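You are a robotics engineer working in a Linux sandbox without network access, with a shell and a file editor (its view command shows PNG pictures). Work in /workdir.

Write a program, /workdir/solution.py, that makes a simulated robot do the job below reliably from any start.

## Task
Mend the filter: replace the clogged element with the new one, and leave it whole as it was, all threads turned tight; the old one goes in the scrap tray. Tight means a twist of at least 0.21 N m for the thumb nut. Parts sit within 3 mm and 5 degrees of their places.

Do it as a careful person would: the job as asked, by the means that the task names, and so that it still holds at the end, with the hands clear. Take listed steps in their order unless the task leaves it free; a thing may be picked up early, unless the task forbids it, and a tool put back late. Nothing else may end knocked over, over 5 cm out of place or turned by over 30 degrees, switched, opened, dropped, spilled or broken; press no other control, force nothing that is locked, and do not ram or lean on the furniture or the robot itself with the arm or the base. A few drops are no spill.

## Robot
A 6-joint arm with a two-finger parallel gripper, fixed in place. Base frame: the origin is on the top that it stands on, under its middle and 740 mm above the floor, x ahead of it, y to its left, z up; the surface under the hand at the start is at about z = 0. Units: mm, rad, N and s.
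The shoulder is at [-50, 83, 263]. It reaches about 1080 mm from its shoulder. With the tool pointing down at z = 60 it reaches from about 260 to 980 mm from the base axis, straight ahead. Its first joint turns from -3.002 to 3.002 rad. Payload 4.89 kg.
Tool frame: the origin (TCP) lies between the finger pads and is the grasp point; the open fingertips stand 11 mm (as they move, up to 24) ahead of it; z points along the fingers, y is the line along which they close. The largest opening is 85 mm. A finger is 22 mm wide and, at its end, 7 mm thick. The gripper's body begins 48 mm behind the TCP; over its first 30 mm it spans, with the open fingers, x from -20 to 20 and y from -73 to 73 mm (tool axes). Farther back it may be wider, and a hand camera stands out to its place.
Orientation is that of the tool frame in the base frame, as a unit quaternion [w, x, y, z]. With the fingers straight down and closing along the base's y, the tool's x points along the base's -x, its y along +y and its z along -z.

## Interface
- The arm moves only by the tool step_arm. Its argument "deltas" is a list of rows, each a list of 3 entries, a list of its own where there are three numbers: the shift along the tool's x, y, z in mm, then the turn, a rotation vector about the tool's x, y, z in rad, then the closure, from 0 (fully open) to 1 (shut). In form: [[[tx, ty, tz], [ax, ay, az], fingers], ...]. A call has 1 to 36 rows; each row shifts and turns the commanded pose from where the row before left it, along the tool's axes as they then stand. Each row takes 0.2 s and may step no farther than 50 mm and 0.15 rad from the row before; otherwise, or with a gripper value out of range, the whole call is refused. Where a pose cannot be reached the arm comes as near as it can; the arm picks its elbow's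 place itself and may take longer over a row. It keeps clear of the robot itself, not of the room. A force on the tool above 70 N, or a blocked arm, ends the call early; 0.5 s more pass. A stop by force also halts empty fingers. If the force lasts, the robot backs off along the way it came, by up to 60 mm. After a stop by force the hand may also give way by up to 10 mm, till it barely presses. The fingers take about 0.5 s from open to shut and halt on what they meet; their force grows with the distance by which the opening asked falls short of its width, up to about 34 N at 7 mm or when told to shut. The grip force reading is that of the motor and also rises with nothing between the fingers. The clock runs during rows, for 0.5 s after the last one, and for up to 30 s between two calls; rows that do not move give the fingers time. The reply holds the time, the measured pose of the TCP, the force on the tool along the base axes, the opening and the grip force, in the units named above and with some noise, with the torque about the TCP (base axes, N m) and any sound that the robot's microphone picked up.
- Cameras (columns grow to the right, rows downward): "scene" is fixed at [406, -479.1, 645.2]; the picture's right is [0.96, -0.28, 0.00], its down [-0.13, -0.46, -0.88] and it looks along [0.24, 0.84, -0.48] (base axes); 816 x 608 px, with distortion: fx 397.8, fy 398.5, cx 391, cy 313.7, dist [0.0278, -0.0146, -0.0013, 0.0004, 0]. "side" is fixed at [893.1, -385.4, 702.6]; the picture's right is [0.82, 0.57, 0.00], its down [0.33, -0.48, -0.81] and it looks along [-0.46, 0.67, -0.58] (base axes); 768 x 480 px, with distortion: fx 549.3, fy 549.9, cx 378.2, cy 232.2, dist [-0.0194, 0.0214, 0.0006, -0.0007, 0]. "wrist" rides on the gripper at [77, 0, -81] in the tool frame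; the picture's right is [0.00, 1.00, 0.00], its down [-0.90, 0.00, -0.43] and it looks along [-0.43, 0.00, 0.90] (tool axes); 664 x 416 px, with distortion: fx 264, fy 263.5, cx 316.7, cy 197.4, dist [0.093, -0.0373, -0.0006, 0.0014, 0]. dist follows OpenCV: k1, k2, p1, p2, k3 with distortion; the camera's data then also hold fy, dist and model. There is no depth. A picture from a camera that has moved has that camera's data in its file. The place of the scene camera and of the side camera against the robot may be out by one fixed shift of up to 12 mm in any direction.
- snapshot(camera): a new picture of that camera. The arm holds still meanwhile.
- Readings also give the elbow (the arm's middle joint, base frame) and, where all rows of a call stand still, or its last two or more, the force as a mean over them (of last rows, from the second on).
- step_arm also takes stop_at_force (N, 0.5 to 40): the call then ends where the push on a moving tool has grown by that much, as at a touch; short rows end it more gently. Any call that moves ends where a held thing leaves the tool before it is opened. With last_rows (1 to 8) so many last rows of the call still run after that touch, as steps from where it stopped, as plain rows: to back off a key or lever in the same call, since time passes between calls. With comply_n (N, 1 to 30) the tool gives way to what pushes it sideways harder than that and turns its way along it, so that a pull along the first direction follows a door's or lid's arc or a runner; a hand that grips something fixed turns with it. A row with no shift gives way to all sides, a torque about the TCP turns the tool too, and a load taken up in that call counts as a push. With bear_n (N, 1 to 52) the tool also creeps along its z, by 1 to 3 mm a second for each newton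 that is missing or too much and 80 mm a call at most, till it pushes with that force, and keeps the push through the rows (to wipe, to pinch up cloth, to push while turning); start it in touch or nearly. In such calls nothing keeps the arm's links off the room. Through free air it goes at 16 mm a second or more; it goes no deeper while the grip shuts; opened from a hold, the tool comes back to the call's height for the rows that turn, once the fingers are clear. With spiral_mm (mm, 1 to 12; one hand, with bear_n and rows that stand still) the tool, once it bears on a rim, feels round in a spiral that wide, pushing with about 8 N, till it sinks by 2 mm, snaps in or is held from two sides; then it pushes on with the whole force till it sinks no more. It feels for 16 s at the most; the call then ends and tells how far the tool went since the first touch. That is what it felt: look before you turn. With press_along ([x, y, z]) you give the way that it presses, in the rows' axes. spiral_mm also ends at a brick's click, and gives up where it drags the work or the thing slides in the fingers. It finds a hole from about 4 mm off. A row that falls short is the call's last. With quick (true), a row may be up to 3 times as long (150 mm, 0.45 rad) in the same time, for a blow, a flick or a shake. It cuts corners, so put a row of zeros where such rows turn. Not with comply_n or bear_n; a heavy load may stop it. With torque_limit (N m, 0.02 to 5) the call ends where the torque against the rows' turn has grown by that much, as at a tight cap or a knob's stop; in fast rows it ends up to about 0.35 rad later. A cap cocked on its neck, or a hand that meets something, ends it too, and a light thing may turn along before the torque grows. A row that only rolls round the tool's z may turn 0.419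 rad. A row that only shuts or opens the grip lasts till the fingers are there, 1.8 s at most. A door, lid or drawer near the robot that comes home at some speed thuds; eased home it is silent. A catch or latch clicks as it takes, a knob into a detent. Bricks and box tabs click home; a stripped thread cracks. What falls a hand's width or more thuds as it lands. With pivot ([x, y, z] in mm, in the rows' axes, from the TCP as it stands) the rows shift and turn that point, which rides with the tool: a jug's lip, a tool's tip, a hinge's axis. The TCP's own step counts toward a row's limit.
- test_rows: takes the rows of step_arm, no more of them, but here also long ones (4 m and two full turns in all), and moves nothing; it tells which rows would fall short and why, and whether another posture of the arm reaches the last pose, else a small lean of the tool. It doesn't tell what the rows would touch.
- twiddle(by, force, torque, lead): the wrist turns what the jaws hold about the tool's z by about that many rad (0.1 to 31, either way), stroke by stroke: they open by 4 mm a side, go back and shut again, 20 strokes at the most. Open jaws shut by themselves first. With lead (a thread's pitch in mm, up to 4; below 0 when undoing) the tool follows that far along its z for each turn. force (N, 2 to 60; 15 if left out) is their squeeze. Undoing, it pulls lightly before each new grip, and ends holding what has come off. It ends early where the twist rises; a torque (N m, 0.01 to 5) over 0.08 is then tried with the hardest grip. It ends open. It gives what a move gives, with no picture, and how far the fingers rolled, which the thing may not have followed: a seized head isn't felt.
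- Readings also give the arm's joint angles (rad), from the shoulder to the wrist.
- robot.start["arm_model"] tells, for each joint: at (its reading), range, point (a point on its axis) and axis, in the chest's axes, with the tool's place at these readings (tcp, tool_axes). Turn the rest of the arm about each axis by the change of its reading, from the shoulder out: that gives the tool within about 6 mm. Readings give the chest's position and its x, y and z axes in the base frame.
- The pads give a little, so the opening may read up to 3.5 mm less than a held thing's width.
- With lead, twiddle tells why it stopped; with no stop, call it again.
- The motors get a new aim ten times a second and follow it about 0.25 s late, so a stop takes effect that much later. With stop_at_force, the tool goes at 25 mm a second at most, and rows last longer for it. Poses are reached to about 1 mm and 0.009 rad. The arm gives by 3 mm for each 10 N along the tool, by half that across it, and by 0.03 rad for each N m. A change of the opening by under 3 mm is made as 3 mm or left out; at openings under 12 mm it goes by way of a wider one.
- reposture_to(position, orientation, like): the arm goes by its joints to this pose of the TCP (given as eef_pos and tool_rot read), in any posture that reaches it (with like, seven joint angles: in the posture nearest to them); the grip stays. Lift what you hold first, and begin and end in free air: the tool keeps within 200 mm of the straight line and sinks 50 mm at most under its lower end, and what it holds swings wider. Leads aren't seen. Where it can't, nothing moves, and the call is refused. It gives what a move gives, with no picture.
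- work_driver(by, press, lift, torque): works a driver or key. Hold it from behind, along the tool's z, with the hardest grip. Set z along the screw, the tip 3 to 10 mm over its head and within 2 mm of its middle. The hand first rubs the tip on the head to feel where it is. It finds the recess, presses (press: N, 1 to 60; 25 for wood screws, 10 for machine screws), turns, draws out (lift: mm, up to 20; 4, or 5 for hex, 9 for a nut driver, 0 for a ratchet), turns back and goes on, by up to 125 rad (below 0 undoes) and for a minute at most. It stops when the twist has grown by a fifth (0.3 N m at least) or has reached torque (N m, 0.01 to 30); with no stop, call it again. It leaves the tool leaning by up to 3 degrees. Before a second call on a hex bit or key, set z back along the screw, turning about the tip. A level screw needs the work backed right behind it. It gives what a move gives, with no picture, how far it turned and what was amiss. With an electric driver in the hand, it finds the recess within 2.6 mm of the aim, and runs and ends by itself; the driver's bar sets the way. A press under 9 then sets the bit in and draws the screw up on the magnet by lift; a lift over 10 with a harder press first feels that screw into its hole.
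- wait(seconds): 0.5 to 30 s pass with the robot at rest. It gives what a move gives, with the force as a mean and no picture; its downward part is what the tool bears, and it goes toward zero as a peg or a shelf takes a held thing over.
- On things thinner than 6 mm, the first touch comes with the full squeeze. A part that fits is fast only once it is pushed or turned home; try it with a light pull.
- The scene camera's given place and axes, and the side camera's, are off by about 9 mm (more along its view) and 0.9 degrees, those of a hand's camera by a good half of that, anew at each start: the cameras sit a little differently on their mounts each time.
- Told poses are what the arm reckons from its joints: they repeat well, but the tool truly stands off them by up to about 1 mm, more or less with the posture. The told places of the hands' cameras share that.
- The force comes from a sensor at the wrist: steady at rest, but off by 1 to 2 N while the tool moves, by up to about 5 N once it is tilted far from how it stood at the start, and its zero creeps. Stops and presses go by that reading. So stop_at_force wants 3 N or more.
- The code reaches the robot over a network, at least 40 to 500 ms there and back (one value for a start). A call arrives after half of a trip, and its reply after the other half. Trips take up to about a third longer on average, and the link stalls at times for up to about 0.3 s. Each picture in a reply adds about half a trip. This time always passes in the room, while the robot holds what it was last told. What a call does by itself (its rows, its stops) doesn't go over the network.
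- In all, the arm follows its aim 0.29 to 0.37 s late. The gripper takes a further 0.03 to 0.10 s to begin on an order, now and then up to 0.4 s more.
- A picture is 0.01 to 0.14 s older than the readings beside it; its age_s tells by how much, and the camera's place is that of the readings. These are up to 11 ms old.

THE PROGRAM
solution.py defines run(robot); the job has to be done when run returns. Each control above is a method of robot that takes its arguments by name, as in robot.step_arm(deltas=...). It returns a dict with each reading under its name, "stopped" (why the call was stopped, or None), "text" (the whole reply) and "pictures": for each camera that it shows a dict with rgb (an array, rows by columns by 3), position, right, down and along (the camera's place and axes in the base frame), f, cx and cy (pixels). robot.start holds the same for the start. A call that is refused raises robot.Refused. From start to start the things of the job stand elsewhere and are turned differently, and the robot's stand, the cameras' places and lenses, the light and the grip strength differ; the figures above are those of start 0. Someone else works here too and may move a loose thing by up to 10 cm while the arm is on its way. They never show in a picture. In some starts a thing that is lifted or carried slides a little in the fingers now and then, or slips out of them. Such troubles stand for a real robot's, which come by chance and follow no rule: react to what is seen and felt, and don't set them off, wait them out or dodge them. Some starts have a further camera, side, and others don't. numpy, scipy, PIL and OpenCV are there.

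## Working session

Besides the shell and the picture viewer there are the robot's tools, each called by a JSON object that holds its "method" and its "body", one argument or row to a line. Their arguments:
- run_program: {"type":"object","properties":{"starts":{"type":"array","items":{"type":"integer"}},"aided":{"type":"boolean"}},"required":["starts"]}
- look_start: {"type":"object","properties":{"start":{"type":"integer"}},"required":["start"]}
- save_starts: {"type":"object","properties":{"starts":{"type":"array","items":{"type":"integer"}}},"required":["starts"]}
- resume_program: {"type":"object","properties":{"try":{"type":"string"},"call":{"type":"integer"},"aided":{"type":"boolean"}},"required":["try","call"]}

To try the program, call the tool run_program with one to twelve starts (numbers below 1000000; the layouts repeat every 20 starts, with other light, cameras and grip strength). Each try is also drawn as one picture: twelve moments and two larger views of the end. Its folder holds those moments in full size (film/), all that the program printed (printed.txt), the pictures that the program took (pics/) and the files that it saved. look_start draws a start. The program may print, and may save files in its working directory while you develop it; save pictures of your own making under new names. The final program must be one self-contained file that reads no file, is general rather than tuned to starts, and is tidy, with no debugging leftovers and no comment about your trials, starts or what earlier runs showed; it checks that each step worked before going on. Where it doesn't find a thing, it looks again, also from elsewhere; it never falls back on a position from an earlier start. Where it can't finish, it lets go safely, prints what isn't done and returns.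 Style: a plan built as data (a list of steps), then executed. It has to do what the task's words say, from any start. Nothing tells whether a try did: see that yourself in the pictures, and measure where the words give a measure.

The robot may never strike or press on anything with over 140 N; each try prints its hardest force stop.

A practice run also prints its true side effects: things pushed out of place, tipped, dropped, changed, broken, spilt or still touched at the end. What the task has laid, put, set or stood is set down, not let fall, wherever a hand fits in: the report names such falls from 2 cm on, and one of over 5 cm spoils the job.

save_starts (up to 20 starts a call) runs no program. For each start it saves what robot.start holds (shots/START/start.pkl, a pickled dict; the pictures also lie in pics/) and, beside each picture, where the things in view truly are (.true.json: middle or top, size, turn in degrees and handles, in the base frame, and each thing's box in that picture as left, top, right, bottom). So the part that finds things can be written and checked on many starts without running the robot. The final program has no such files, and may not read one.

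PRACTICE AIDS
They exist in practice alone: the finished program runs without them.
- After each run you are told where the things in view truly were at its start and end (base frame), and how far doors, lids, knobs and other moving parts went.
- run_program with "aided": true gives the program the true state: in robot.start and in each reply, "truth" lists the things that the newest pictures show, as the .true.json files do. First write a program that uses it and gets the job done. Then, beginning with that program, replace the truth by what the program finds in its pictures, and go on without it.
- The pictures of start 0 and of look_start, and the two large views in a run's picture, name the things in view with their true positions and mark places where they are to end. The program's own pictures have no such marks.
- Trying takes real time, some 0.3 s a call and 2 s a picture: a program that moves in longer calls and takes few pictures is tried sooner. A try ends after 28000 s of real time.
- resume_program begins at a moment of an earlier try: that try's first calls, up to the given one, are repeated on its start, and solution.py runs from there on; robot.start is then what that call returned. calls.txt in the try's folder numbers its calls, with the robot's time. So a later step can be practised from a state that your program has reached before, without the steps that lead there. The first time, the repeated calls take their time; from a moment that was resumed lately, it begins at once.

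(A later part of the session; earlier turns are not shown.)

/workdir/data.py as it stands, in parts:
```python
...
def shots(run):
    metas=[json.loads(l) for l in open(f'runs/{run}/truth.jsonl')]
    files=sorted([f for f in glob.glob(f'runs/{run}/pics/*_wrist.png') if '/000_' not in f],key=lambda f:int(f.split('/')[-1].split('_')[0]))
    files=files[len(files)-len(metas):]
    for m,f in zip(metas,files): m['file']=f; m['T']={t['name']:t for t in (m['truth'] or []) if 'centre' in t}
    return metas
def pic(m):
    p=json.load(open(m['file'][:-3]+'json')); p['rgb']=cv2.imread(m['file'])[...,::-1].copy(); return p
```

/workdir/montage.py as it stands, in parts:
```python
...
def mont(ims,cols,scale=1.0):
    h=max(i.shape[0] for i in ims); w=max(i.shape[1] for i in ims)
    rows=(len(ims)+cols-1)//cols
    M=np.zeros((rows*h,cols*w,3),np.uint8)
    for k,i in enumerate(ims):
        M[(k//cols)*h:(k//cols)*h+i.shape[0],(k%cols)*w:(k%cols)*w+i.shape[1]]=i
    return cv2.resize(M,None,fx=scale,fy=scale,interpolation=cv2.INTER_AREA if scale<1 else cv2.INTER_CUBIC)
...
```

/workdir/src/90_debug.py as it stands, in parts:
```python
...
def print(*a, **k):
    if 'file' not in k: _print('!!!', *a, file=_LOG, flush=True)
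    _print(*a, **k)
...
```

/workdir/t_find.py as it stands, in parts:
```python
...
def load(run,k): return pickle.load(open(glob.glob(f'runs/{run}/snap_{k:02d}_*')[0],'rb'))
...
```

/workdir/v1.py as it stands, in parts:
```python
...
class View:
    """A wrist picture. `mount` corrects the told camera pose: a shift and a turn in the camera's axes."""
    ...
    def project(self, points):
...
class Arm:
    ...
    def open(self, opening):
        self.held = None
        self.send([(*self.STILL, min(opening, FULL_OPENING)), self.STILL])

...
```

```bash
cd /workdir; cat src/40_job.py
```

```text
# ---------------------------------------------------------------- the job

UPRIGHT = pointing_down()


def reachable(place):
    return REACH[0] < np.linalg.norm(place) < REACH[1]


def carry_height(part):
    """A TCP height at which a part clears the stud even if it has slid to the very fingertips."""
    return STUD_TOP + 4 + fingertips(2 * part.radius) + part.height


@dataclass
class Sighting:
    place: np.ndarray
    floor: float
    views: list
    upright: bool
    lying: float = None     # the direction of its axis, if it is on its side


@dataclass
class Grip:
    place: np.ndarray
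    low: float              # height of the lowest corner of the pads
    width: float
    yaw: float = 0.0
    lean: float = 0.0

    @classmethod
    def upright(cls, part, place, foot):
        return cls(place, foot + part.grip - fingertips(2 * part.radius), 2 * part.radius)

    @property
    def axes(self):
        return pointing_down(self.yaw, self.lean)

    @property
    def tcp(self):
        corner = (-HALF_PAD * np.clip(self.lean / 0.3, -1, 1), 0.0, fingertips(self.width))
        return at(self.place, self.low) - self.axes @ corner

    def outline(self):
        """Points on the fingers, the knuckles, the camera and the wrist of the opened hand."""
        fingers = [(x, side * (self.width / 2 + y), z) for x in (-13, 13) for side in (-1, 1)
                   for y, z in ((12, 20), (20, 20), (28, -15))]
        knuckles = [(x, side * y, -45) for x in (-22, 22) for side in (-1, 1) for y in (55, 78)]
        camera = [(x, y, -60) for x in (70, 100) for y in (-25, 0, 25)]
        wrist = [(*point, z) for point in 45 * compass(4) for z in (-110, -170)]
        return np.array(fingers + knuckles + camera + wrist, float) @ self.axes.T + self.tcp


class Job:
    """The steps of the plan. Each can be begun again after a Setback."""

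    def __init__(self, robot):
        self.robot = robot
        self.arm = Arm(robot)
        self.mount = np.zeros(6)
        self.survey_views = []      # the bench as it was, from each of SURVEY_POINTS
        self.axis = None            # the stud, as the arm reckons it with the tool at yaw 0
        self.nut_touch = None       # TCP height at which shut fingertips touch the tight nut
        self.nut_rise = 0.0         # how far the nut has been undone
        self.regrips = {}           # where the nut was felt, by the angle of the wrist
        self.places = {}            # where each loose part was last seen
        self.tray = None
        self.blocked_places = []
        self.blocked_grips = []
        self.across = 0.0           # the held part's axis from the TCP, along the tool's x
        self.drop = 0.0             # its foot below the TCP, as it was gripped
        self.seen_across = 0.0      # where its top showed then

    # ---- looking

    def look(self):
        return View(self.robot.snapshot(camera="wrist")["pictures"]["wrist"], self.mount)

    def travel(self, place, z, axes=UPRIGHT, rest=0):
        self.arm.travel(at(place, z), axes, carry_height(self.arm.held) if self.arm.held else HOVER, rest)

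    def look_down(self, place, z, yaw=0.0):
        """A picture with the camera straight over a place, or as near to that as the arm reaches."""
        if z > max(self.arm.aim[2] + 3, HOVER + 60):
            self.arm.move_z(z)
        place = np.maximum(place, (REACH[0], -np.inf))
        axes = pointing_down(yaw, max(lean_at(place), 0.0))
        target = place - (axes @ CAMERA)[:2]
        farthest = np.interp(z, [280, SURVEY_HEIGHT], [930, 860])
        self.travel(target * min(1.0, farthest / np.linalg.norm(target)), z, axes, rest=1)
        return self.look()

    def search(self, last_seen):
        """Pairs of views, (now, at the survey): from near where a thing was last seen, then from all over."""
        yield self.look_down(last_seen - (75, 0), 280.0), None
        for index in np.argsort(apart(SURVEY_POINTS, last_seen - (80, 0))):
            yield self.look_down(SURVEY_POINTS[index], SURVEY_HEIGHT), self.survey_views[index]

    def may_be(self, part, place):
        """Whether a place is within reach and not that of something else."""
        others = [spot for other, spot in self.places.items() if other is not part]
        return (reachable(place) and apart(place, self.axis) > part.radius
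                and all(apart(place, spot) > 20 for spot in others))

    def candidates(self, part, view, before):
        """The (place, floor) of whatever looks like the part: standing on the bench or the filter, or toppled."""
        hint = self.places.get(part, self.axis)
        tops = view.tops(part, part.height, *view.field, "ground")
        found = [(place, 0.0) for place in sorted(tops, key=lambda place: apart(place, hint))]
        if before:
            found += [(place, 0.0) for place in view.patches(part, before)]
            for floor, reach in ((BASE_TOP, 55), (COLLAR.seat, HOUSING.radius)):
                found += [(place, floor) for place in view.tops(part, floor + part.height, self.axis, reach)]
        return [(place, floor) for place, floor in found if self.may_be(part, place)]

    def examine(self, part, place, floor):
        """Look closely at a candidate; a Sighting if it is the part."""
        z = floor + part.height
        near = self.look_down(place, max(HOVER, z + 125))
        top = near.measure(part, z, place, 25.0)
        if top is not None:
            holed = near.has_hole(top.centre, z)
            if holed or part is HOUSING and top.support > 0.6:
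                return Sighting(top.centre, floor or near.floor(part, top.centre), [near], holed)
        if floor == 0:
            views = [near, self.look_down(place - (110, 0), HOVER + 30)]
            place, angle, match = fit_lying(views, part, place)
            if match > 0.55:
                return Sighting(place, near.floor(part, place), views, False, angle)
        return None

    def locate(self, part):
        """Find a loose part."""
        for view, before in self.search(self.places.get(part, self.axis)):
            examined = []
            for place, floor in self.candidates(part, view, before):
                if len(examined) < 3 and all(apart(place, other) > 20 for other in examined):
                    examined.append(place)
                    seen = self.examine(part, place, floor)
                    if seen and self.may_be(part, seen.place):
                        self.places[part] = seen.place
                        seen.views.append(view)
                        return seen
        raise Trouble(f"the {part.name} is nowhere to be seen")

    def locate_tray(self):
        """Find the scrap tray; gives the picture that shows it from above."""
        for far, _ in self.search(self.tray):
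            place = far.tray()
            if place is not None and reachable(place):
                near = far if apart(far.position[:2], place) < 90 else self.look_down(place - (60, 0), 280.0)
                place = near.tray()
                if place is not None:
                    self.tray = place
                    return near
        raise Trouble("the scrap tray is nowhere to be seen")

    def in_tray(self, part):
        tops = self.locate_tray().tops(part, TRAY_FLOOR + part.height, self.tray, 45.0, "red")
        if tops:
            self.places[part] = tops[0]
        return bool(tops)

    def sits_on_stud(self, part):
        """Look whether a part is on the stud, at its own height."""
        self.travel(self.axis, HOVER, rest=1)
        top = self.look().measure(part, part.seat + part.height, self.axis, 6.0)
        return top is not None and apart(top.centre, self.axis) < 3.5

    def held_across(self, view, part, slide=0.0):
        """Where the held part's top shows, along the tool's x; None if it isn't between the fingers like that."""
        tcp = self.arm.position
        top = view.measure(part, tcp[2] - self.drop - slide + part.height, tcp[:2], 12.0)
        return None if top is None else self.arm.axes[:2, 0] @ (top.centre - tcp[:2])

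    def slide(self, part):
        """How far the held part has slid down in the fingers, or None. To the camera it seems to come nearer."""
        view = self.look()
        for slide in (0.0, 8.0, 16.0):
            across = self.held_across(view, part, slide)
            if across is not None:
                return slide + (across - self.seen_across) * (self.drop + slide - part.height - CAMERA[2]) / CAMERA[0]
        return None

    def free_place(self, stretch=1.0, nearest=450.0):
        """A place near the filter with bare bench all round it, `stretch` times as far along x."""
        cell = 4.0
        grid = square(self.axis, 380, cell)
        bare = np.max([view.shows("bench", at(grid, 0.0)) for view in self.survey_views], axis=0) > 0.5
        bare = ~ndimage.binary_opening(~bare, np.ones((3, 3)))
        things = [(place, part.radius) for part, place in self.places.items()]
        things += [(place, 25) for place in self.blocked_places] + [(self.tray, 70), (self.axis, 55)]
        for place, radius in things:
            bare &= apart(grid, place) > radius
        room = ndimage.distance_transform_edt(np.pad(bare, 1), (cell / stretch, cell))[1:-1, 1:-1]
        camera = grid + (UPRIGHT @ CAMERA)[:2]
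        cost = apart(grid, self.axis) + 8 * np.maximum(80 - room, 0) + 8 * np.maximum(85 - apart(camera, self.axis), 0)
        cost[(apart(grid, 0) < nearest) | (apart(grid, 0) > 830) | (room < 40)] = np.inf
        if np.isinf(cost.min()):
            raise Trouble("there is no room on the bench")
        return grid.reshape(-1, 2)[cost.argmin()]

    def best_grip(self, part, seen):
        """The grip within the arm's reach that keeps the hand best clear of the part's neighbours."""
        def crowding(grip):
            points = grip.outline()
            now, before = (np.max([view.shows("ground", points[None])[0] for view in views], axis=0)
                           for views in (seen.views, self.survey_views))
            hidden = np.where(points[:, 2] > HOUSING.height + 4, 0.4 * (1 - np.maximum(now, before)), 1 - now)
            by_stud = np.maximum(1 - apart(points[:, :2], self.axis) / 35, 0) * (points[:, 2] < STUD_TOP + 15)
            tried = sum(apart(grip.place, other.place) < 15 and abs(np.sin(grip.yaw - other.yaw)) < 0.3
                        for other in self.blocked_grips)
            return hidden.sum() + 10 * by_stud.sum() + 8 * tried + 1.5 * (abs(grip.yaw) + (grip.yaw != 0))

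        if seen.lying is None:
            grip = Grip.upright(part, seen.place, seen.floor)
            grips = [replace(grip, yaw=yaw) for yaw in np.arange(-8, 9) * np.pi / 16]
        else:
            widths = [2 * part.radius, part.height]
            grips = [Grip(seen.place, seen.floor + 0.4 * part.radius, widths[i % 2], seen.lying + i * np.pi / 2)
                     for i in range(-2, 3)]
        for grip in grips:
            grip.lean = lean_at(seen.place) / np.cos(grip.yaw - np.arctan2(*seen.place[::-1]))
        grips = [grip for grip in grips if grip.width < 60 and abs(grip.yaw) < 2.3 and -0.62 < grip.lean < 1.05]
        if not grips:
            raise Trouble(f"the hand cannot get at the {part.name}")
        return min(grips, key=crowding)

    # ---- handling

    def let_go(self):
        """Open the fingers round a part that rests on something, and draw them back."""
        self.arm.open(self.arm.width + 14)
        self.arm.move(self.arm.aim - 30 * self.arm.axes[:, 2], step=15.0)

    def hover(self, grip, top):
        """Bring the opened hand over a part whose top is at the given height."""
        above = at(grip.tcp[:2], max(top + 32, 115.0))
        self.arm.opening = min(grip.width + 22, FULL_OPENING)
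        self.travel(above[:2], above[2], grip.axes)
        self.arm.settle(above, grip.axes)

    def close_on(self, part, grip):
        """Come down round a part, ready to stop at a touch, and close on it."""
        arm, above = self.arm, self.arm.aim
        if arm.feel(grip.tcp[2], 5.0, 5.0) and arm.position[2] > grip.tcp[2] + 2:
            self.blocked_grips.append(grip)
            arm.move(above, step=20.0)
            raise Setback(f"the hand met something on its way down to the {part.name}")
        arm.grasp(part, grip.width)

    def grasp(self, part, grip, foot):
        """Grip an upright part, see that it is the right one and well between the fingers, and note how."""
        arm, top = self.arm, foot + part.height
        self.hover(grip, top)
        if part in self.places:
            view, face = self.look(), at(grip.place + 0.7 * part.rim * compass(16), top)
            if view.shows("ground", face[None]).mean() > 0.25 and not view.measure(part, top, grip.place, 4.0):
                raise Setback(f"the {part.name} is no longer where it was")
        self.close_on(part, grip)
        self.across = arm.axes[:2, 0] @ (grip.place - arm.position[:2])
        self.drop = arm.position[2] - foot
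        view = self.look()
        self.seen_across = self.held_across(view, part)
        if self.seen_across is None or abs(self.seen_across - self.across) > 4.0 or abs(arm.width - grip.width) > 4.0:
            self.let_go()
            raise Setback(f"the {part.name} isn't well between the fingers")
        if part in (OLD, NEW) and part in self.places and view.element(grip.place, foot) is not part:
            self.places[view.element(grip.place, foot)] = self.places.pop(part)
            self.let_go()
            raise Setback(f"that is not the {part.name}")
        self.places.pop(part, None)

    def reposition(self, part, seen):
        """Bring an awkwardly placed part to an open place; once it is there, give it a quarter turn."""
        arm = self.arm
        del self.places[part]
        goal = self.free_place(stretch=2.2, nearest=540.0)
        self.places[part] = seen.place
        middle, other_middle = (part.height / 2, part.radius)[::1 if seen.lying is None else -1]
        if not seen.upright and apart(seen.place, goal) < 40 and abs(seen.lying or 0.0) < 0.4:
            grip = Grip(seen.place, max(middle - 14, 3.0), 2 * part.radius, seen.lying or 0.0, QUARTER_TURN[0])
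            axes, rest, height = pointing_down(lean=QUARTER_TURN[1]), other_middle, 110.0
        else:
            grip = self.best_grip(part, seen)
            yaw = 0.0 if grip.width == 2 * part.radius else -np.pi / 2
            axes, rest, height = pointing_down(yaw, grip.lean), middle, carry_height(part)
        self.hover(grip, seen.floor + 2 * middle)
        self.close_on(part, grip)
        in_hand = arm.axes.T @ (at(seen.place, seen.floor + middle) - arm.position)
        target = at(goal, max(rest, 13.0)) - axes @ in_hand
        try:
            arm.move_z(height, step=15.0)
            arm.move(at(target[:2], height), axes, step=25.0)
            self.places[part] = goal
        finally:
            if arm.held:
                arm.lower(target[2], beyond=14.0)
                self.let_go()

    def take(self, part):
        """Get a part upright into the hand from wherever it is, clear of the stud."""
        arm = self.arm
        if arm.held is not part:
            arm.open(FULL_OPENING)
            if part not in self.places and self.sits_on_stud(part):
                self.grasp(part, Grip.upright(part, self.axis, part.seat), part.seat)
            else:
                for _ in range(TRIES):
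                    seen = self.locate(part)
                    if seen.upright and lean_at(seen.place) == 0:
                        break
                    self.reposition(part, seen)
                    arm.open(FULL_OPENING)
                else:
                    raise Trouble(f"the {part.name} cannot be stood up")
                self.grasp(part, self.best_grip(part, seen), seen.floor)
        if apart(arm.aim[:2], self.axis) > 15:
            arm.move_z(arm.aim[2] + 20, step=10.0)
        elif arm.aim[2] < STUD_TOP + self.drop + 6 and arm.feel(STUD_TOP + self.drop + 8, 12.0, 5.0):
            self.let_go()
            raise Setback(f"the {part.name} sticks on the stud")

    def set_down(self, part, place, floor):
        arm = self.arm
        self.travel(place - self.across * UPRIGHT[:2, 0], floor + 65 + self.drop, rest=1)
        slide = self.slide(part)
        rest = floor + self.drop + (10.0 if slide is None else slide)
        touch = arm.lower(rest, beyond=16.0)
        if touch is None or touch > rest + 7:
            self.blocked_places.append(place)
            arm.move_z(arm.aim[2] + 30, step=10.0)
            raise Setback(f"the {part.name} didn't come down where it should")
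        self.places[part] = place
        self.let_go()

    def thread_on(self, part):
        """Slide the held part down the stud, feeling for the hole if need be; True if it got home."""
        arm = self.arm
        above = at(self.axis - self.across * UPRIGHT[:2, 0], carry_height(part))
        self.travel(above[:2], above[2])
        arm.settle(above, UPRIGHT, within=0.35)
        slide = self.slide(part)
        if slide is None or abs(slide) > 9:
            return False
        entry = STUD_TOP - (part.height - 4 if part is HOUSING else 0)
        home = part.seat + self.drop
        if arm.lower(entry + self.drop + slide, beyond=3.0) is None:
            arm.lower(home + slide, beyond=8.0)
        doubt = 2.5 if part is NUT else 12.0
        for width, allowed in ((4.0, min(slide, 0) + doubt), (7.0, slide + doubt)):
            if arm.position[2] > home + allowed:
                arm.send([arm.STILL] * 3, bear_n=6.0, spiral_mm=width)
        return arm.position[2] < home + slide + doubt

    def touch_nut(self):
        """The TCP's height when the shut fingertips touch the top of the tight nut."""
        self.travel(self.axis, HOVER)
        self.arm.shut()
        touch = self.arm.lower(NUT_TOP + fingertips(0), beyond=8.0)
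        self.arm.move_z(HOVER)
        if touch is None:
            raise Setback("the fingertips found no nut")
        return touch

    def reach_nut(self):
        """Come down round the nut where it is on its thread, and close on it."""
        foot = NUT.seat - THREAD + self.nut_rise
        grip = Grip.upright(NUT, self.axis, foot)
        self.hover(grip, foot + NUT.height)
        self.close_on(NUT, grip)

    def regrip_nut(self, wrist):
        """Roll the open hand to a wrist angle and grip the nut on its thread."""
        arm = self.arm
        z = NUT.seat - THREAD + self.nut_rise + NUT.grip
        if apart(arm.aim, at(self.axis, z)) > 8:
            self.reach_nut()
        arm.open(2 * NUT.radius + 12)
        arm.roll(wrist - arm.wrist)
        arm.settle(at(self.regrips.get(wrist, self.axis), z), pointing_down(arm.yaw))
        arm.grasp(NUT, 2 * NUT.radius)
        self.regrips[wrist] = arm.position[:2]

    def turn_nut(self, wrist, **options):
        """Roll the gripped nut to a wrist angle; True if the twist stopped it."""
        before = self.arm.wrist
        stopped = self.arm.roll(wrist - before, **options)
        self.nut_rise = float(np.clip(self.nut_rise - (self.arm.wrist - before) * LEAD, 0, THREAD))
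        return stopped

    def nut_lifts(self, z):
        """Pull lightly on the nut, gripped at height z; True if it is off its thread."""
        try:
            if self.arm.feel(z + 9, 5.0, 1.0):
                self.arm.move_z(z + 1.0)
                return False
        except Setback:
            return not self.arm.held
        return True

    # ---- the steps

    def survey(self, part):
        """Picture the whole bench, and find the filter by its nut, the new element and the tray."""
        self.survey_views = views = [self.look_down(point, SURVEY_HEIGHT) for point in SURVEY_POINTS]
        nuts = [(apart(view.position[:2], place), *place) for view in views
                for place in view.tops(part, NUT_TOP, *view.field, "blue") if lean_at(place) == 0]
        trays = [(apart(view.position[:2], place), *place) for view in views
                 for place in [view.tray()] if place is not None and lean_at(place) == 0]
        if not nuts or not trays:
            raise Setback("the filter and the scrap tray don't both show")
        self.axis, self.tray = np.array(min(nuts)[1:]), np.array(min(trays)[1:])
        elements = [(apart(view.position[:2], place), *place) for view in views
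                    for place, _ in self.candidates(NEW, view, None)]
        if not elements:
            raise Setback(f"the {NEW.name} doesn't show")
        self.places[NEW] = np.array(min(elements)[1:])

    def gauge(self, part):
        """Calibrate the camera on the nut, then find the nut's height and the stud's axis by touch."""
        views = []
        for z, yaw in [(320.0, 0.0)] + [(HOVER, yaw) for yaw in (0.0, 1.2, 2.4, -1.2, -2.4, 0.0)]:
            views.append(self.look_down(self.axis, z, yaw))
            self.mount, self.axis, _ = calibrate(views, self.axis, self.mount)
        self.travel(self.axis, HOVER, rest=1)
        self.mount, self.axis, used = calibrate(views + [self.look()], self.axis, self.mount)
        for view in self.survey_views + views:
            view.remount(self.mount)
        top = views[-1].measure(part, NUT_TOP, self.axis, 6.0)
        if top is None or used < 6:
            raise Setback("the nut doesn't show clearly")
        self.axis = top.centre
        self.nut_touch = self.touch_nut()
        self.reach_nut()
        self.axis[1] = self.arm.position[1]

    def unscrew(self, part):
        """Undo the nut stroke by stroke, under a light pull, until it lifts."""
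        arm = self.arm
        for _ in range(14):
            self.regrip_nut(STROKE)
            z = arm.aim[2]
            if self.nut_rise > 0:
                arm.move_z(z + 1.8)
            self.turn_nut(-STROKE, **({"torque_limit": 0.2} if self.nut_rise > THREAD / 2 else {}))
            if self.nut_rise > 0.7 * THREAD and self.nut_lifts(z):
                self.across, self.seen_across, self.drop = 0.0, 0.0, part.grip
                return
        raise Trouble("the nut doesn't come off")

    def park(self, part):
        """Take a part off the filter and stand it on a free place on the bench."""
        self.take(part)
        self.set_down(part, self.free_place(), 0.0)
        self.travel(self.places[part], HOVER, rest=1)
        top = self.look().measure(part, part.height, self.places[part], 12.0)
        if top is None:
            raise Setback(f"the {part.name} doesn't stand where it was put")
        self.places[part] = top.centre

    def scrap(self, part):
        """Stand the old element in the scrap tray."""
        self.locate_tray()
        self.take(part)
        self.set_down(part, self.tray, TRAY_FLOOR)
        self.arm.open(FULL_OPENING)
        if not self.in_tray(part):
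            raise Setback(f"the {part.name} isn't in the tray")

    def fit(self, part):
        """Put a part on the stud and see that it has gone all the way down."""
        self.take(part)
        if not self.thread_on(part):
            self.park(part)
            raise Setback(f"the {part.name} didn't go onto the stud")
        if part is NUT:
            self.nut_rise = THREAD
        else:
            self.let_go()
            if not self.sits_on_stud(part):
                raise Setback(f"the {part.name} isn't seated")

    def screw_down(self, part):
        """Run the nut down its thread until it meets the collar."""
        arm = self.arm
        if self.nut_rise > THREAD - 1 and arm.held is not part:
            self.fit(part)
        for stroke in range(14):
            if stroke or arm.held is not part:
                self.regrip_nut(-STROKE)
            arm.move_z(arm.aim[2] - 0.8)
            before = arm.wrist
            if self.turn_nut(STROKE, step=0.3, torque_limit=0.12):
                if self.nut_rise < 2.0:
                    return
                if arm.wrist - before < 1.0:
                    break
        self.unscrew(part)
        self.park(part)
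        raise Setback("the nut didn't run down its thread")

    def tighten(self, part):
        """Turn the nut on in small steps until the wrist feels well over the twist that is asked."""
        arm = self.arm
        self.regrip_nut(-1.0)
        twists, felt = [], 0.0
        while felt < 1.35 * TIGHT and len(twists) < 30:
            arm.send([(np.zeros(3), np.array([0, 0, 0.05])), arm.STILL])
            twists.append(arm.twist)
            felt = max(felt, sum(twists[-4:]) / 4)
        self.let_go()
        if felt < 1.05 * TIGHT:
            raise Setback("the nut isn't tight")
        print(f"The nut took a twist of {felt:.2f} N m.")

    def inspect(self, part):
        """The nut stands as high as it did, and the old element is still in the tray."""
        if abs(self.touch_nut() - self.nut_touch) > 1.5:
            raise Trouble("the nut doesn't stand at its former height")
        self.arm.open(FULL_OPENING)
        if not self.in_tray(OLD):
            self.scrap(OLD)

    def withdraw(self):
        """Set down whatever is still held and take the hand clear."""
        if self.arm.held:
            self.park(self.arm.held)
        self.arm.move_z(max(self.arm.aim[2], 300.0))


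def attempt(action, *arguments):
    for remaining in reversed(range(TRIES)):
        try:
            return action(*arguments)
        except Setback as setback:
            print(f"Setback: {setback}; " + ("trying again." if remaining else "giving up."))
    raise Trouble("it failed too often")


def run(robot):
    job = Job(robot)
    for index, (step, part) in enumerate(PLAN):
        try:
            attempt(getattr(job, step), part)
        except (Trouble, robot.Refused) as trouble:
            left = ", ".join(f"{step} ({part.name})" for step, part in PLAN[index:])
            print(f"Stopped because {trouble}. Not done: {left}.")
            break
    else:
        print("The filter is whole again with the new element, and the old one is in the scrap tray.")
    try:
        attempt(job.withdraw)
    except (Trouble, robot.Refused) as trouble:
        print(f"The hand could not be taken clear because {trouble}.")
```

```bash
cd /workdir; cat src/90_debug.py src/x_inject.py; cat data.py montage.py m.py; ls runs; ls runs/018_start19 | head; ls runs/018_start19/pics | head -100 | tr '\n' ' '
```

```text
# ================= development wrapper (not in the final file)
import sys as _sys, json as _json, traceback as _tb
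np.set_printoptions(precision=2, suppress=True, linewidth=200)
_LOG = open('log.txt', 'w'); _TRUTH = open('truth.jsonl', 'w')
def _log(*a): print(*a, file=_LOG, flush=True)
_print = print
def print(*a, **k):
    if 'file' not in k: _print('!!!', *a, file=_LOG, flush=True)
    _print(*a, **k)
def _who():
    f = _sys._getframe(2); names = []
    while f and f.f_code.co_name not in ('attempt', '_run', 'run'):
        if f.f_code.co_name not in ('send', 'inner', 'move_z'): names.append(f.f_code.co_name)
        f = f.f_back
    return '.'.join(reversed(names))
class _Spy:
    def __init__(s, r): s.r = r; s.start = r.start; s.Refused = r.Refused; s.n = 0; s.job = None; s.last = r.start
    def __getattr__(s, k): return getattr(s.r, k)
    def step_arm(s, **kw):
        o = s.r.step_arm(**kw); s.n += 1
        opt = {k: v for k, v in kw.items() if k != 'deltas'}
        extra = [l for l in o['text'].split('\n') if not l.startswith(('elbow','chest','joint angles','tool_rot','joints allow','t:','eef_pos','contact_force','ft_torque','gripper_width','finger_force','mean force'))]
        _log(s.n, 't', o['t'], _who(), len(kw['deltas']), opt or '', 'p', o['eef_pos'], 'F', o.get('mean force', o['contact_force']), 'T', o['ft_torque'], 'w', o['gripper_width'], 'j6', o['joint angles'][-1], '; '.join(extra)[:260])
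        s.last = o
        return o
    def snapshot(s, **kw):
        o0 = s.r.snapshot(**kw); o = {**s.last, 'truth': [], **o0}; s.n += 1; who = _who(); j = s.job
        held = j.arm.held.name if j.arm.held else None
        rel = ''
        for t in o.get('truth', []):
            if t['name'] == held: rel = ('HELD', np.array(t['centre']) - o['eef_pos'] + [0, 0, j.arm.held.grip - j.arm.held.height / 2], 'tilt', t['tilt'])
        _log(s.n, 't', o['t'], 'SNAP', who, rel)
        _print(_json.dumps(dict(n=s.n, who=who, held=held, mount=list(j.mount), eef=list(o['eef_pos']), rot=list(o['tool_rot']), truth=o.get('truth'))), file=_TRUTH, flush=True)
        return o0
def _trace(cls, name):
    f = getattr(cls, name)
    def inner(self, *a, **k):
        r = f(self, *a, **k)
        _log('      ', name, [x.name if isinstance(x, Part) else x for x in a[:3] if not isinstance(x, (View, list, tuple, Sighting)) and np.size(x) < 5], '->', f'{r.centre} r {r.radius:.2f} sup {r.support:.2f}' if isinstance(r, Circle) else (r.place, r.floor, r.upright, r.lying) if isinstance(r, Sighting) else r.name if isinstance(r, Part) else r)
        return r
    setattr(cls, name, inner)
for _c, _n in ((View, 'measure'), (View, 'tray'), (Job, 'candidates'), (View, 'has_hole'), (View, 'element'), (Job, 'best_grip'), (Job, 'examine'), (Job, 'slide'), (Job, 'held_across'), (Job, 'roomiest_yaw'), (View, 'patches'), (Job, 'closed_end_towards_camera'), (Job, 'sits_on_stud'), (Job, 'free_place'), (Job, 'touch_nut'), (Job, 'in_tray')):
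    if hasattr(_c, _n): _trace(_c, _n)
_fl = fit_lying
def fit_lying(*a):
    r = _fl(*a); _log('       fit_lying', r); return r
_init = Job.__init__
def _new_init(self, robot):
    _init(self, robot); robot.job = self
Job.__init__ = _new_init
_attempt = attempt
def attempt(action, *a):
    j = action.__self__
    _log('=====', action.__name__, [x.name for x in a], 'axis', j.axis, 'mount', j.mount[:3], np.degrees(j.mount[3:]))
    return _attempt(action, *a)
_run = run
def run(robot):
    try: _run(_Spy(robot))
    except Exception:
        _log(_tb.format_exc()); raise
# fault injection for practice
_cfg = {}
def _setup(robot):
    seed = int(abs(robot.start['eef_pos'][0]) * 10) + SEED
    rng = _cfg['rng'] = np.random.default_rng(seed)
    carries = [(s, p) for s, p in PLAN if s in ('park', 'scrap', 'fit')]
    w = np.array([WEIGHT.get(p.name, 1.0) for s, p in carries])
    _cfg['drops'] = [carries[i] for i in rng.choice(len(carries), DROPS, replace=False, p=w / w.sum())]
    _cfg['flip'] = dict(FLIPS[seed % len(FLIPS)])
    print('INJECT', [(s, p.name) for s, p in _cfg['drops']], [p.name for p in _cfg['flip']])
_att2 = attempt
def attempt(action, *a):
    _cfg['step'] = (action.__name__, a[0] if a else None); _cfg['job'] = action.__self__
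    return _att2(action, *a)
_send = Arm.send
def _inj_send(self, rows, **opt):
    if self.held and not opt and _cfg['step'] in _cfg['drops'] and len(rows) > 2 and abs(rows[0][0][2]) < 1 and np.hypot(*rows[0][0][:2]) > 3 and self.aim[2] > 150 and 'reposition' not in _who():
        _cfg['drops'].remove(_cfg['step'])
        p, R, ds = self.aim.copy(), self.axes.copy(), []
        for r in rows:
            p = p + R @ r[0]; R = R @ Rotation.from_rotvec(r[1]).as_matrix(); ds.append(apart(p[:2], _cfg['job'].axis))
        k = int(np.argmin(abs(np.array(ds[:-1]) - _cfg['rng'].uniform(35, 80))))
        held, self.held = self.held, None
        _send(self, rows[:k + 1] + [(*rows[k + 1][:2], self.width + 10), self.STILL, self.STILL])
        self.held = held
        print('INJECTED DROP', held.name, 'at', round(ds[k]))
        return _send(self, [(*self.STILL, 0.0)])
    return _send(self, rows, **opt)
Arm.send = _inj_send
_exam = Job.examine
def _inj_exam(self, part, *a):
    seen = _exam(self, part, *a)
    if seen and seen.upright and _cfg['step'][0] == 'fit' and _cfg['flip'].get(part, 0) > 0:
        _cfg['flip'][part] -= 1; seen.upright = False; print('FORCED TURN', part.name)
    return seen
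Job.examine = _inj_exam
_run3 = run
def run(robot):
    _setup(robot); _run3(robot)
SEED, DROPS = 0, 2
WEIGHT = {'new element': 4, 'clogged element': 3, 'filter housing': 2}
FLIPS = [[(NUT, 2)], [(HOUSING, 2)]]
import json,glob,cv2,numpy as np
def shots(run):
    metas=[json.loads(l) for l in open(f'runs/{run}/truth.jsonl')]
    files=sorted([f for f in glob.glob(f'runs/{run}/pics/*_wrist.png') if '/000_' not in f],key=lambda f:int(f.split('/')[-1].split('_')[0]))
    files=files[len(files)-len(metas):]
    for m,f in zip(metas,files): m['file']=f; m['T']={t['name']:t for t in (m['truth'] or []) if 'centre' in t}
    return metas
def pic(m):
    p=json.load(open(m['file'][:-3]+'json')); p['rgb']=cv2.imread(m['file'])[...,::-1].copy(); return p
import pickle,cv2,numpy as np,sys
def mont(ims,cols,scale=1.0):
    h=max(i.shape[0] for i in ims); w=max(i.shape[1] for i in ims)
    rows=(len(ims)+cols-1)//cols
    M=np.zeros((rows*h,cols*w,3),np.uint8)
    for k,i in enumerate(ims):
        M[(k//cols)*h:(k//cols)*h+i.shape[0],(k%cols)*w:(k%cols)*w+i.shape[1]]=i
    return cv2.resize(M,None,fx=scale,fy=scale,interpolation=cv2.INTER_AREA if scale<1 else cv2.INTER_CUBIC)
if __name__=='__main__':
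    for cam in ('scene','side'):
      for g in range(4):
        ims=[]
        for s in range(g*6,min(20,g*6+6)):
            d=pickle.load(open(f'shots/{s}/start.pkl','rb'))
            im=cv2.cvtColor(d['pictures'][cam]['rgb'],cv2.COLOR_RGB2BGR).copy()
            cv2.putText(im,str(s),(10,30),0,1,(0,255,255),2); ims.append(im)
        cv2.imwrite(f'view/{cam}{g}.png',mont(ims,3,0.8))
import sys,glob,cv2,os
from montage import mont
cols=int(sys.argv[1]); sc=float(sys.argv[2]); ims=[]
for f in sys.argv[3:]:
    im=cv2.imread(f); cv2.putText(im,os.path.basename(f)[:-4],(5,18),0,0.55,(0,255,255),1); ims.append(im)
cv2.imwrite('view/a.png',mont(ims,cols,sc))
002_start0
003_start0
004_start0
005_start0
006_start0
007_start0
008_start1
008_start12
008_start17
008_start18
008_start19
008_start3
008_start4
008_start9
009_start0
010_start0
010_start1
011_start0
011_start1
012_start0
012_start1
013_start10
013_start11
013_start12
013_start13
013_start2
013_start3
013_start4
013_start5
013_start6
013_start7
013_start8
013_start9
014_start1
015_start10
015_start11
015_start12
015_start14
015_start15
015_start16
015_start4
015_start6
016_start4
017_start1
017_start11
017_start2
017_start3
017_start5
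017_start7
017_start8
017_start9
018_start0
018_start1
018_start13
018_start17
018_start18
018_start19
018_start4
018_start6
calls.txt
film
film.png
log.txt
pics
printed.txt
solution.py
truth.jsonl
000_scene.json 000_scene.png 000_side.json 000_side.png 000_wrist.json 000_wrist.png 003_wrist.json 003_wrist.png 006_wrist.json 006_wrist.png 008_wrist.json 008_wrist.png 011_wrist.json 011_wrist.png 013_wrist.json 013_wrist.png 016_wrist.json 016_wrist.png 019_wrist.json 019_wrist.png 021_wrist.json 021_wrist.png 024_wrist.json 024_wrist.png 026_wrist.json 026_wrist.png 029_wrist.json 029_wrist.png 031_wrist.json 031_wrist.png 034_wrist.json 034_wrist.png 036_wrist.json 036_wrist.png 104_wrist.json 104_wrist.png 111_wrist.json 111_wrist.png 115_wrist.json 115_wrist.png 119_wrist.json 119_wrist.png 127_wrist.json 127_wrist.png 130_wrist.json 130_wrist.png 134_wrist.json 134_wrist.png 136_wrist.json 136_wrist.png 138_wrist.json 138_wrist.png 141_wrist.json 141_wrist.png 143_wrist.json 143_wrist.png 160_wrist.json 160_wrist.png 163_wrist.json 163_wrist.png 167_wrist.json 167_wrist.png 170_wrist.json 170_wrist.png 176_wrist.json 176_wrist.png 183_wrist.json 183_wrist.png 186_wrist.json 186_wrist.png 190_wrist.json 190_wrist.png 196_wrist.json 196_wrist.png 202_wrist.json 202_wrist.png 206_wrist.json 206_wrist.png 210_wrist.json 210_wrist.png 216_wrist.json 216_wrist.png 222_wrist.json 222_wrist.png 225_wrist.json 225_wrist.png 229_wrist.json 229_wrist.png 233_wrist.json 233_wrist.png 238_wrist.json 238_wrist.png 247_wrist.json 247_wrist.png 250_wrist.json 250_wrist.png 252_wrist.json 252_wrist.png 257_wrist.json 257_wrist.png 
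```

```bash
cd /workdir; cat > t_list.py <<'E'
import sys,numpy as np
from data import *
np.set_printoptions(precision=1,suppress=True)
for run in sys.argv[2:]:
    for m in shots(run):
        for k,t in m['T'].items():
            if sys.argv[1] in k and 'examine' in m['who'] or (sys.argv[1] in k and m['held'] and sys.argv[1] in m['held']):
                p=json.load(open(m['file'][:-3]+'json'))
                d=np.array(t['centre'][:2])-p['position'][:2]
                if np.hypot(*d)<30 or m['held']: print(run,m['n'],m['file'].split('/')[-1],m['who'],t['centre'],{k:v for k,v in t.items() if k in('tilt','up','turn')})
E
python3 t_list.py housing 018_start4 018_start13 018_start1; python3 - <<'E'
from data import *
m=shots('018_start4')[30]; print(m['truth'])
E
```

```text
018_start4 119 148_wrist.png park.take.grasp.look [400.0, 190.0, 73.0] {'tilt': 0}
018_start4 124 154_wrist.png park.set_down.slide.look [536.0, 126.0, 102.0] {'tilt': 0}
018_start4 227 267_wrist.png fit.take.locate._inj_exam.examine.look_down.look [536.0, 126.0, 39.0] {'tilt': 0}
018_start4 244 285_wrist.png fit.take.locate._inj_exam.examine.look_down.look [608.0, 134.0, 39.0] {'tilt': 0}
018_start4 263 305_wrist.png fit.take.locate._inj_exam.examine.look_down.look [610.0, 130.0, 29.0] {'tilt': 90}
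018_start4 282 326_wrist.png fit.take.locate._inj_exam.examine.look_down.look [608.0, 134.0, 39.0] {'tilt': 180}
018_start4 301 346_wrist.png fit.take.locate._inj_exam.examine.look_down.look [608.0, 130.0, 29.0] {'tilt': 90}
018_start4 320 366_wrist.png fit.take.locate._inj_exam.examine.look_down.look [608.0, 134.0, 39.0] {'tilt': 0}
018_start13 114 144_wrist.png park.take.grasp.look [550.0, 190.0, 73.0] {'tilt': 0}
018_start13 119 150_wrist.png park.set_down.slide.look [658.0, 110.0, 104.0] {'tilt': 0}
018_start13 227 268_wrist.png fit.take.locate._inj_exam.examine.look_down.look [658.0, 109.0, 39.0] {'tilt': 0}
018_start13 243 286_wrist.png fit.take.locate._inj_exam.examine.look_down.look [550.0, -35.0, 39.0] {'tilt': 0}
018_start13 262 306_wrist.png fit.take.locate._inj_exam.examine.look_down.look [550.0, -31.0, 29.0] {'tilt': 90}
018_start13 286 332_wrist.png fit.take.grasp.look [557.0, -35.0, 39.0] {'tilt': 180}
018_start1 111 138_wrist.png park.take.grasp.look [500.0, 140.0, 73.0] {'tilt': 0}
018_start1 123 152_wrist.png park.take.locate._inj_exam.examine.look_down.look [575.0, 269.0, 39.0] {'tilt': 180}
018_start1 130 160_wrist.png park.take.grasp.look [575.0, 269.0, 39.0] {'tilt': 180}
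018_start1 135 165_wrist.png park.set_down.slide.look [583.0, 232.0, 105.0] {'tilt': 180}
[{'name': 'new element', 'centre': [437.0, 81.0, 25.0], 'size': [42.0, 42.0, 50.0], 'yaw': 100.0, 'tilt': 0, 'foot_top_z': [0.0, 50.0]}, {'name': 'magnet ring', 'centre': [304.0, 334.0, 6.0], 'size': [32.0, 32.0, 12.0], 'yaw': 0.0, 'tilt': 0, 'foot_top_z': [0.0, 12.0]}, {'name': 'filter housing', 'centre': [536.0, 126.0, 39.0], 'size': [58.0, 58.0, 78.0], 'yaw': 0.0, 'tilt': 0, 'foot_top_z': [0.0, 78.0]}, {'name': 'sealing collar', 'centre': [493.0, 294.0, 5.0], 'size': [26.0, 26.0, 9.0], 'yaw': 0.0, 'tilt': 0, 'foot_top_z': [0.0, 9.0]}, {'name': 'thumb nut', 'centre': [399.0, 322.0, 9.0], 'size': [32.0, 32.0, 17.0], 'yaw': 149.0, 'tilt': 0, 'foot_top_z': [0.0, 17.0]}, {'name': 'clogged element', 'centre': [400.0, 190.0, 65.0], 'size': [42.0, 42.0, 50.0], 'yaw': 0.0, 'tilt': 0, 'foot_top_z': [40.0, 90.0]}, {'name': 'scrap tray', 'top': [650.0, 300.0, 4.0], 'size': [116.0, 86.0], 'yaw': 180.0}, {'name': 'scrap tray', 'centre': [650.0, 300.0, 15.0], 'size': [130.0, 100.0, 30.0], 'yaw': 0.0, 'tilt': 0, 'foot_top_z': [0.0, 30.0]}, {'name': 'leaflet', 'centre': [383.0, 502.0, 133.0], 'size': [420.0, 193.0, 265.0], 'yaw': -2.0, 'tilt': 0, 'foot_top_z': [0.0, 265.0]}, {'name': 'torch', 'centre': [780.0, 15.0, 22.0], 'size': [167.0, 44.0, 44.0], 'yaw': -13.0, 'tilt': 0, 'foot_top_z': [0.0, 44.0], 'handles': [[757.0, 20.0, 18.0]]}]
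```

```bash
cd /workdir; cat > t_crop.py <<'E'
import sys,cv2,numpy as np,json
from montage import mont
import v1
from data import *
def crop(run,n,name,half=70,scale=3):
    m=[m for m in shots(run) if m['n']==n][0]
    v=v1.View(pic(m),np.array(m['mount'])); t=[t for k,t in m['T'].items() if name in k][0]
    c=np.array(t['centre'],float); c[2]=t['foot_top_z'][1]
    u=v.project(c)
    im=cv2.getRectSubPix(cv2.imread(m['file']),(2*half,2*half),tuple(map(float,u)))
    im=cv2.resize(im,None,fx=scale,fy=scale,interpolation=cv2.INTER_CUBIC)
    cv2.putText(im,f"{run[4:]} {n} t{t['tilt']}",(5,18),0,0.55,(0,255,255),1)
    return im
if __name__=='__main__':
    name=sys.argv[1]; half=int(sys.argv[2]); ims=[]
    for a in sys.argv[3:]:
        run,ns=a.split(':')
        for n in ns.split(','): ims.append(crop(run,int(n),name,half,170/half))
    cv2.imwrite('view/a.png',mont(ims,4))
E
python3 t_crop.py housing 80 018_start4:227,244,282,320 018_start13:227,243,286 018_start1:111,123,130; python3 - <<'E'
from data import *
for m in shots('018_start13'):
    if 255<m['n']<300: print(m['n'],m['who'],m['T'].get('filter housing'))
E
```

```text
257 fit.take.locate.search.look_down.look {'name': 'filter housing', 'centre': [550.0, -31.0, 29.0], 'size': [58.0, 58.0, 78.0], 'yaw': 90.0, 'tilt': 90, 'foot_top_z': [-4.0, 62.0]}
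260 fit.take.locate.search.look_down.look {'name': 'filter housing', 'centre': [550.0, -31.0, 29.0], 'size': [58.0, 58.0, 78.0], 'yaw': 90.0, 'tilt': 90, 'foot_top_z': [-4.0, 62.0]}
262 fit.take.locate._inj_exam.examine.look_down.look {'name': 'filter housing', 'centre': [550.0, -31.0, 29.0], 'size': [58.0, 58.0, 78.0], 'yaw': 90.0, 'tilt': 90, 'foot_top_z': [-4.0, 62.0]}
264 fit.take.locate._inj_exam.examine.look_down.look {'name': 'filter housing', 'centre': [550.0, -31.0, 29.0], 'size': [58.0, 58.0, 78.0], 'yaw': 90.0, 'tilt': 90, 'foot_top_z': [-4.0, 62.0]}
278 fit.take.locate.search.look_down.look None
280 fit.take.locate._inj_exam.examine.look_down.look None
283 fit.take.grasp.look None
286 fit.take.grasp.look {'name': 'filter housing', 'centre': [557.0, -35.0, 39.0], 'size': [58.0, 58.0, 78.0], 'yaw': 173.0, 'tilt': 180, 'foot_top_z': [0.0, 78.0]}
293 fit.take.sits_on_stud.look {'name': 'filter housing', 'centre': [679.0, -1921.0, -711.0], 'size': [58.0, 58.0, 78.0], 'yaw': -169.0, 'tilt': 90, 'foot_top_z': [-752.0, -670.0]}
296 fit.take.locate.search.look_down.look {'name': 'filter housing', 'centre': [679.0, -1921.0, -711.0], 'size': [58.0, 58.0, 78.0], 'yaw': -169.0, 'tilt': 90, 'foot_top_z': [-752.0, -670.0]}
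299 fit.take.locate.search.look_down.look {'name': 'filter housing', 'centre': [679.0, -1921.0, -711.0], 'size': [58.0, 58.0, 78.0], 'yaw': -169.0, 'tilt': 90, 'foot_top_z': [-752.0, -670.0]}
```

View /workdir/view/a.png

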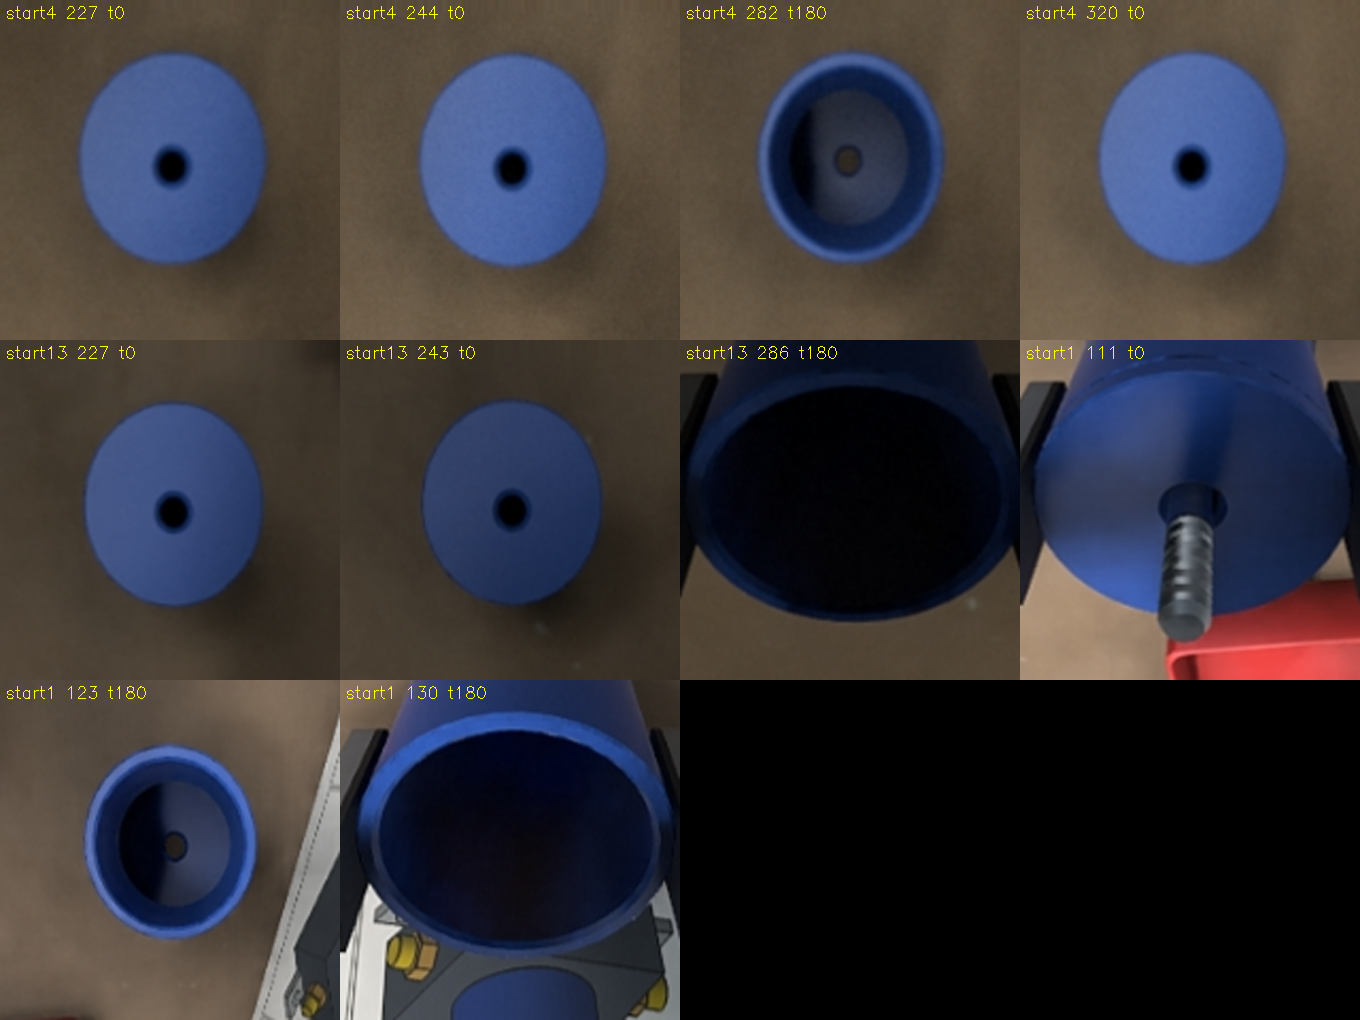

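```bash
cd /workdir; python3 t_list.py nut 018_start19 018_start0 018_start6 018_start18 018_start17 017_start7 017_start1 017_start11 017_start2 017_start3 017_start5 017_start8 017_start9| cut -c1-150
```

```text
018_start19 80 104_wrist.png park.set_down.slide.look [552.0, -42.0, 74.0] {'tilt': 0}
018_start19 293 337_wrist.png fit.take.locate._inj_exam.examine.look_down.look [552.0, -42.0, 9.0] {'tilt': 0}
018_start19 416 466_wrist.png fit.take.locate._inj_exam.examine.look_down.look [552.0, -42.0, 9.0] {'tilt': 0}
018_start19 435 486_wrist.png fit.take.locate._inj_exam.examine.look_down.look [551.0, -50.0, 16.0] {'tilt': 90}
018_start19 457 509_wrist.png fit.take.grasp.look [545.0, -42.0, 9.0] {'tilt': 180}
018_start19 461 513_wrist.png fit.thread_on.slide.look [550.0, 90.0, 160.0] {'tilt': 180}
018_start0 81 105_wrist.png park.set_down.slide.look [390.0, 269.0, 74.0] {'tilt': 0}
018_start0 411 462_wrist.png fit.take.locate._inj_exam.examine.look_down.look [390.0, 269.0, 9.0] {'tilt': 0}
018_start0 427 479_wrist.png fit.take.locate._inj_exam.examine.look_down.look [536.0, -70.0, 9.0] {'tilt': 0}
018_start0 446 498_wrist.png fit.take.locate._inj_exam.examine.look_down.look [536.0, -62.0, 16.0] {'tilt': 90}
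018_start0 464 517_wrist.png fit.take.locate._inj_exam.examine.look_down.look [538.0, -69.0, 9.0] {'tilt': 180}
018_start0 471 525_wrist.png fit.take.grasp.look [538.0, -69.0, 9.0] {'tilt': 180}
018_start0 479 533_wrist.png fit.take.locate._inj_exam.examine.look_down.look [538.0, -69.0, 9.0] {'tilt': 180}
018_start0 485 539_wrist.png fit.take.grasp.look [538.0, -69.0, 9.0] {'tilt': 180}
018_start0 493 547_wrist.png fit.take.locate._inj_exam.examine.look_down.look [538.0, -69.0, 9.0] {'tilt': 180}
018_start0 499 554_wrist.png fit.take.grasp.look [538.0, -68.0, 9.0] {'tilt': 180}
018_start0 507 562_wrist.png fit.take.locate._inj_exam.examine.look_down.look [538.0, -68.0, 9.0] {'tilt': 180}
018_start0 514 569_wrist.png fit.take.grasp.look [538.0, -69.0, 9.0] {'tilt': 180}
018_start0 528 583_wrist.png fit.take.grasp.look [538.0, -69.0, 9.0] {'tilt': 180}
018_start0 534 590_wrist.png fit.thread_on.slide.look [500.0, 190.0, 159.0] {'tilt': 180}
018_start0 650 710_wrist.png screw_down.park.set_down.slide.look [390.0, 270.0, 69.0] {'tilt': 180}
018_start6 81 103_wrist.png park.set_down.slide.look [399.0, 222.0, 74.0] {'tilt': 0}
018_start6 378 426_wrist.png fit.take.locate._inj_exam.examine.look_down.look [399.0, 222.0, 9.0] {'tilt': 0}
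018_start6 394 443_wrist.png fit.take.locate._inj_exam.examine.look_down.look [544.0, -18.0, 9.0] {'tilt': 0}
018_start6 413 463_wrist.png fit.take.locate._inj_exam.examine.look_down.look [545.0, -11.0, 16.0] {'tilt': 90}
018_start6 420 470_wrist.png fit.take.grasp.look [545.0, -7.0, 16.0] {'tilt': 90}
018_start6 431 481_wrist.png fit.take.locate._inj_exam.examine.look_down.look [545.0, -7.0, 16.0] {'tilt': 90}
018_start6 437 488_wrist.png fit.take.grasp.look [545.0, -3.0, 16.0] {'tilt': 90}
018_start6 448 499_wrist.png fit.take.locate._inj_exam.examine.look_down.look [545.0, -3.0, 16.0] {'tilt': 90}
018_start6 455 506_wrist.png fit.take.grasp.look [545.0, 1.0, 16.0] {'tilt': 90}
018_start6 466 517_wrist.png fit.take.locate._inj_exam.examine.look_down.look [545.0, 5.0, 16.0] {'tilt': 90}
018_start6 484 536_wrist.png fit.take.locate._inj_exam.examine.look_down.look [545.0, -20.0, 9.0] {'tilt': 180}
018_start6 490 543_wrist.png fit.take.grasp.look [545.0, -20.0, 9.0] {'tilt': 180}
018_start6 495 548_wrist.png fit.thread_on.slide.look [400.0, 90.0, 161.0] {'tilt': 180}
018_start6 611 669_wrist.png screw_down.park.set_down.slide.look [398.0, 222.0, 68.0] {'tilt': 180}
018_start18 82 105_wrist.png park.set_down.slide.look [449.0, -42.0, 74.0] {'tilt': 0}
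018_start17 87 113_wrist.png park.set_down.slide.look [551.0, 58.0, 73.0] {'tilt': 0}
```

```bash
cd /workdir; python3 t_crop.py nut 48 018_start19:293,435,457,461 018_start0:411,446,464,471 018_start6:378,413,484,490 018_start19:80 018_start6:420,495,81
```

```text
(no output)
```

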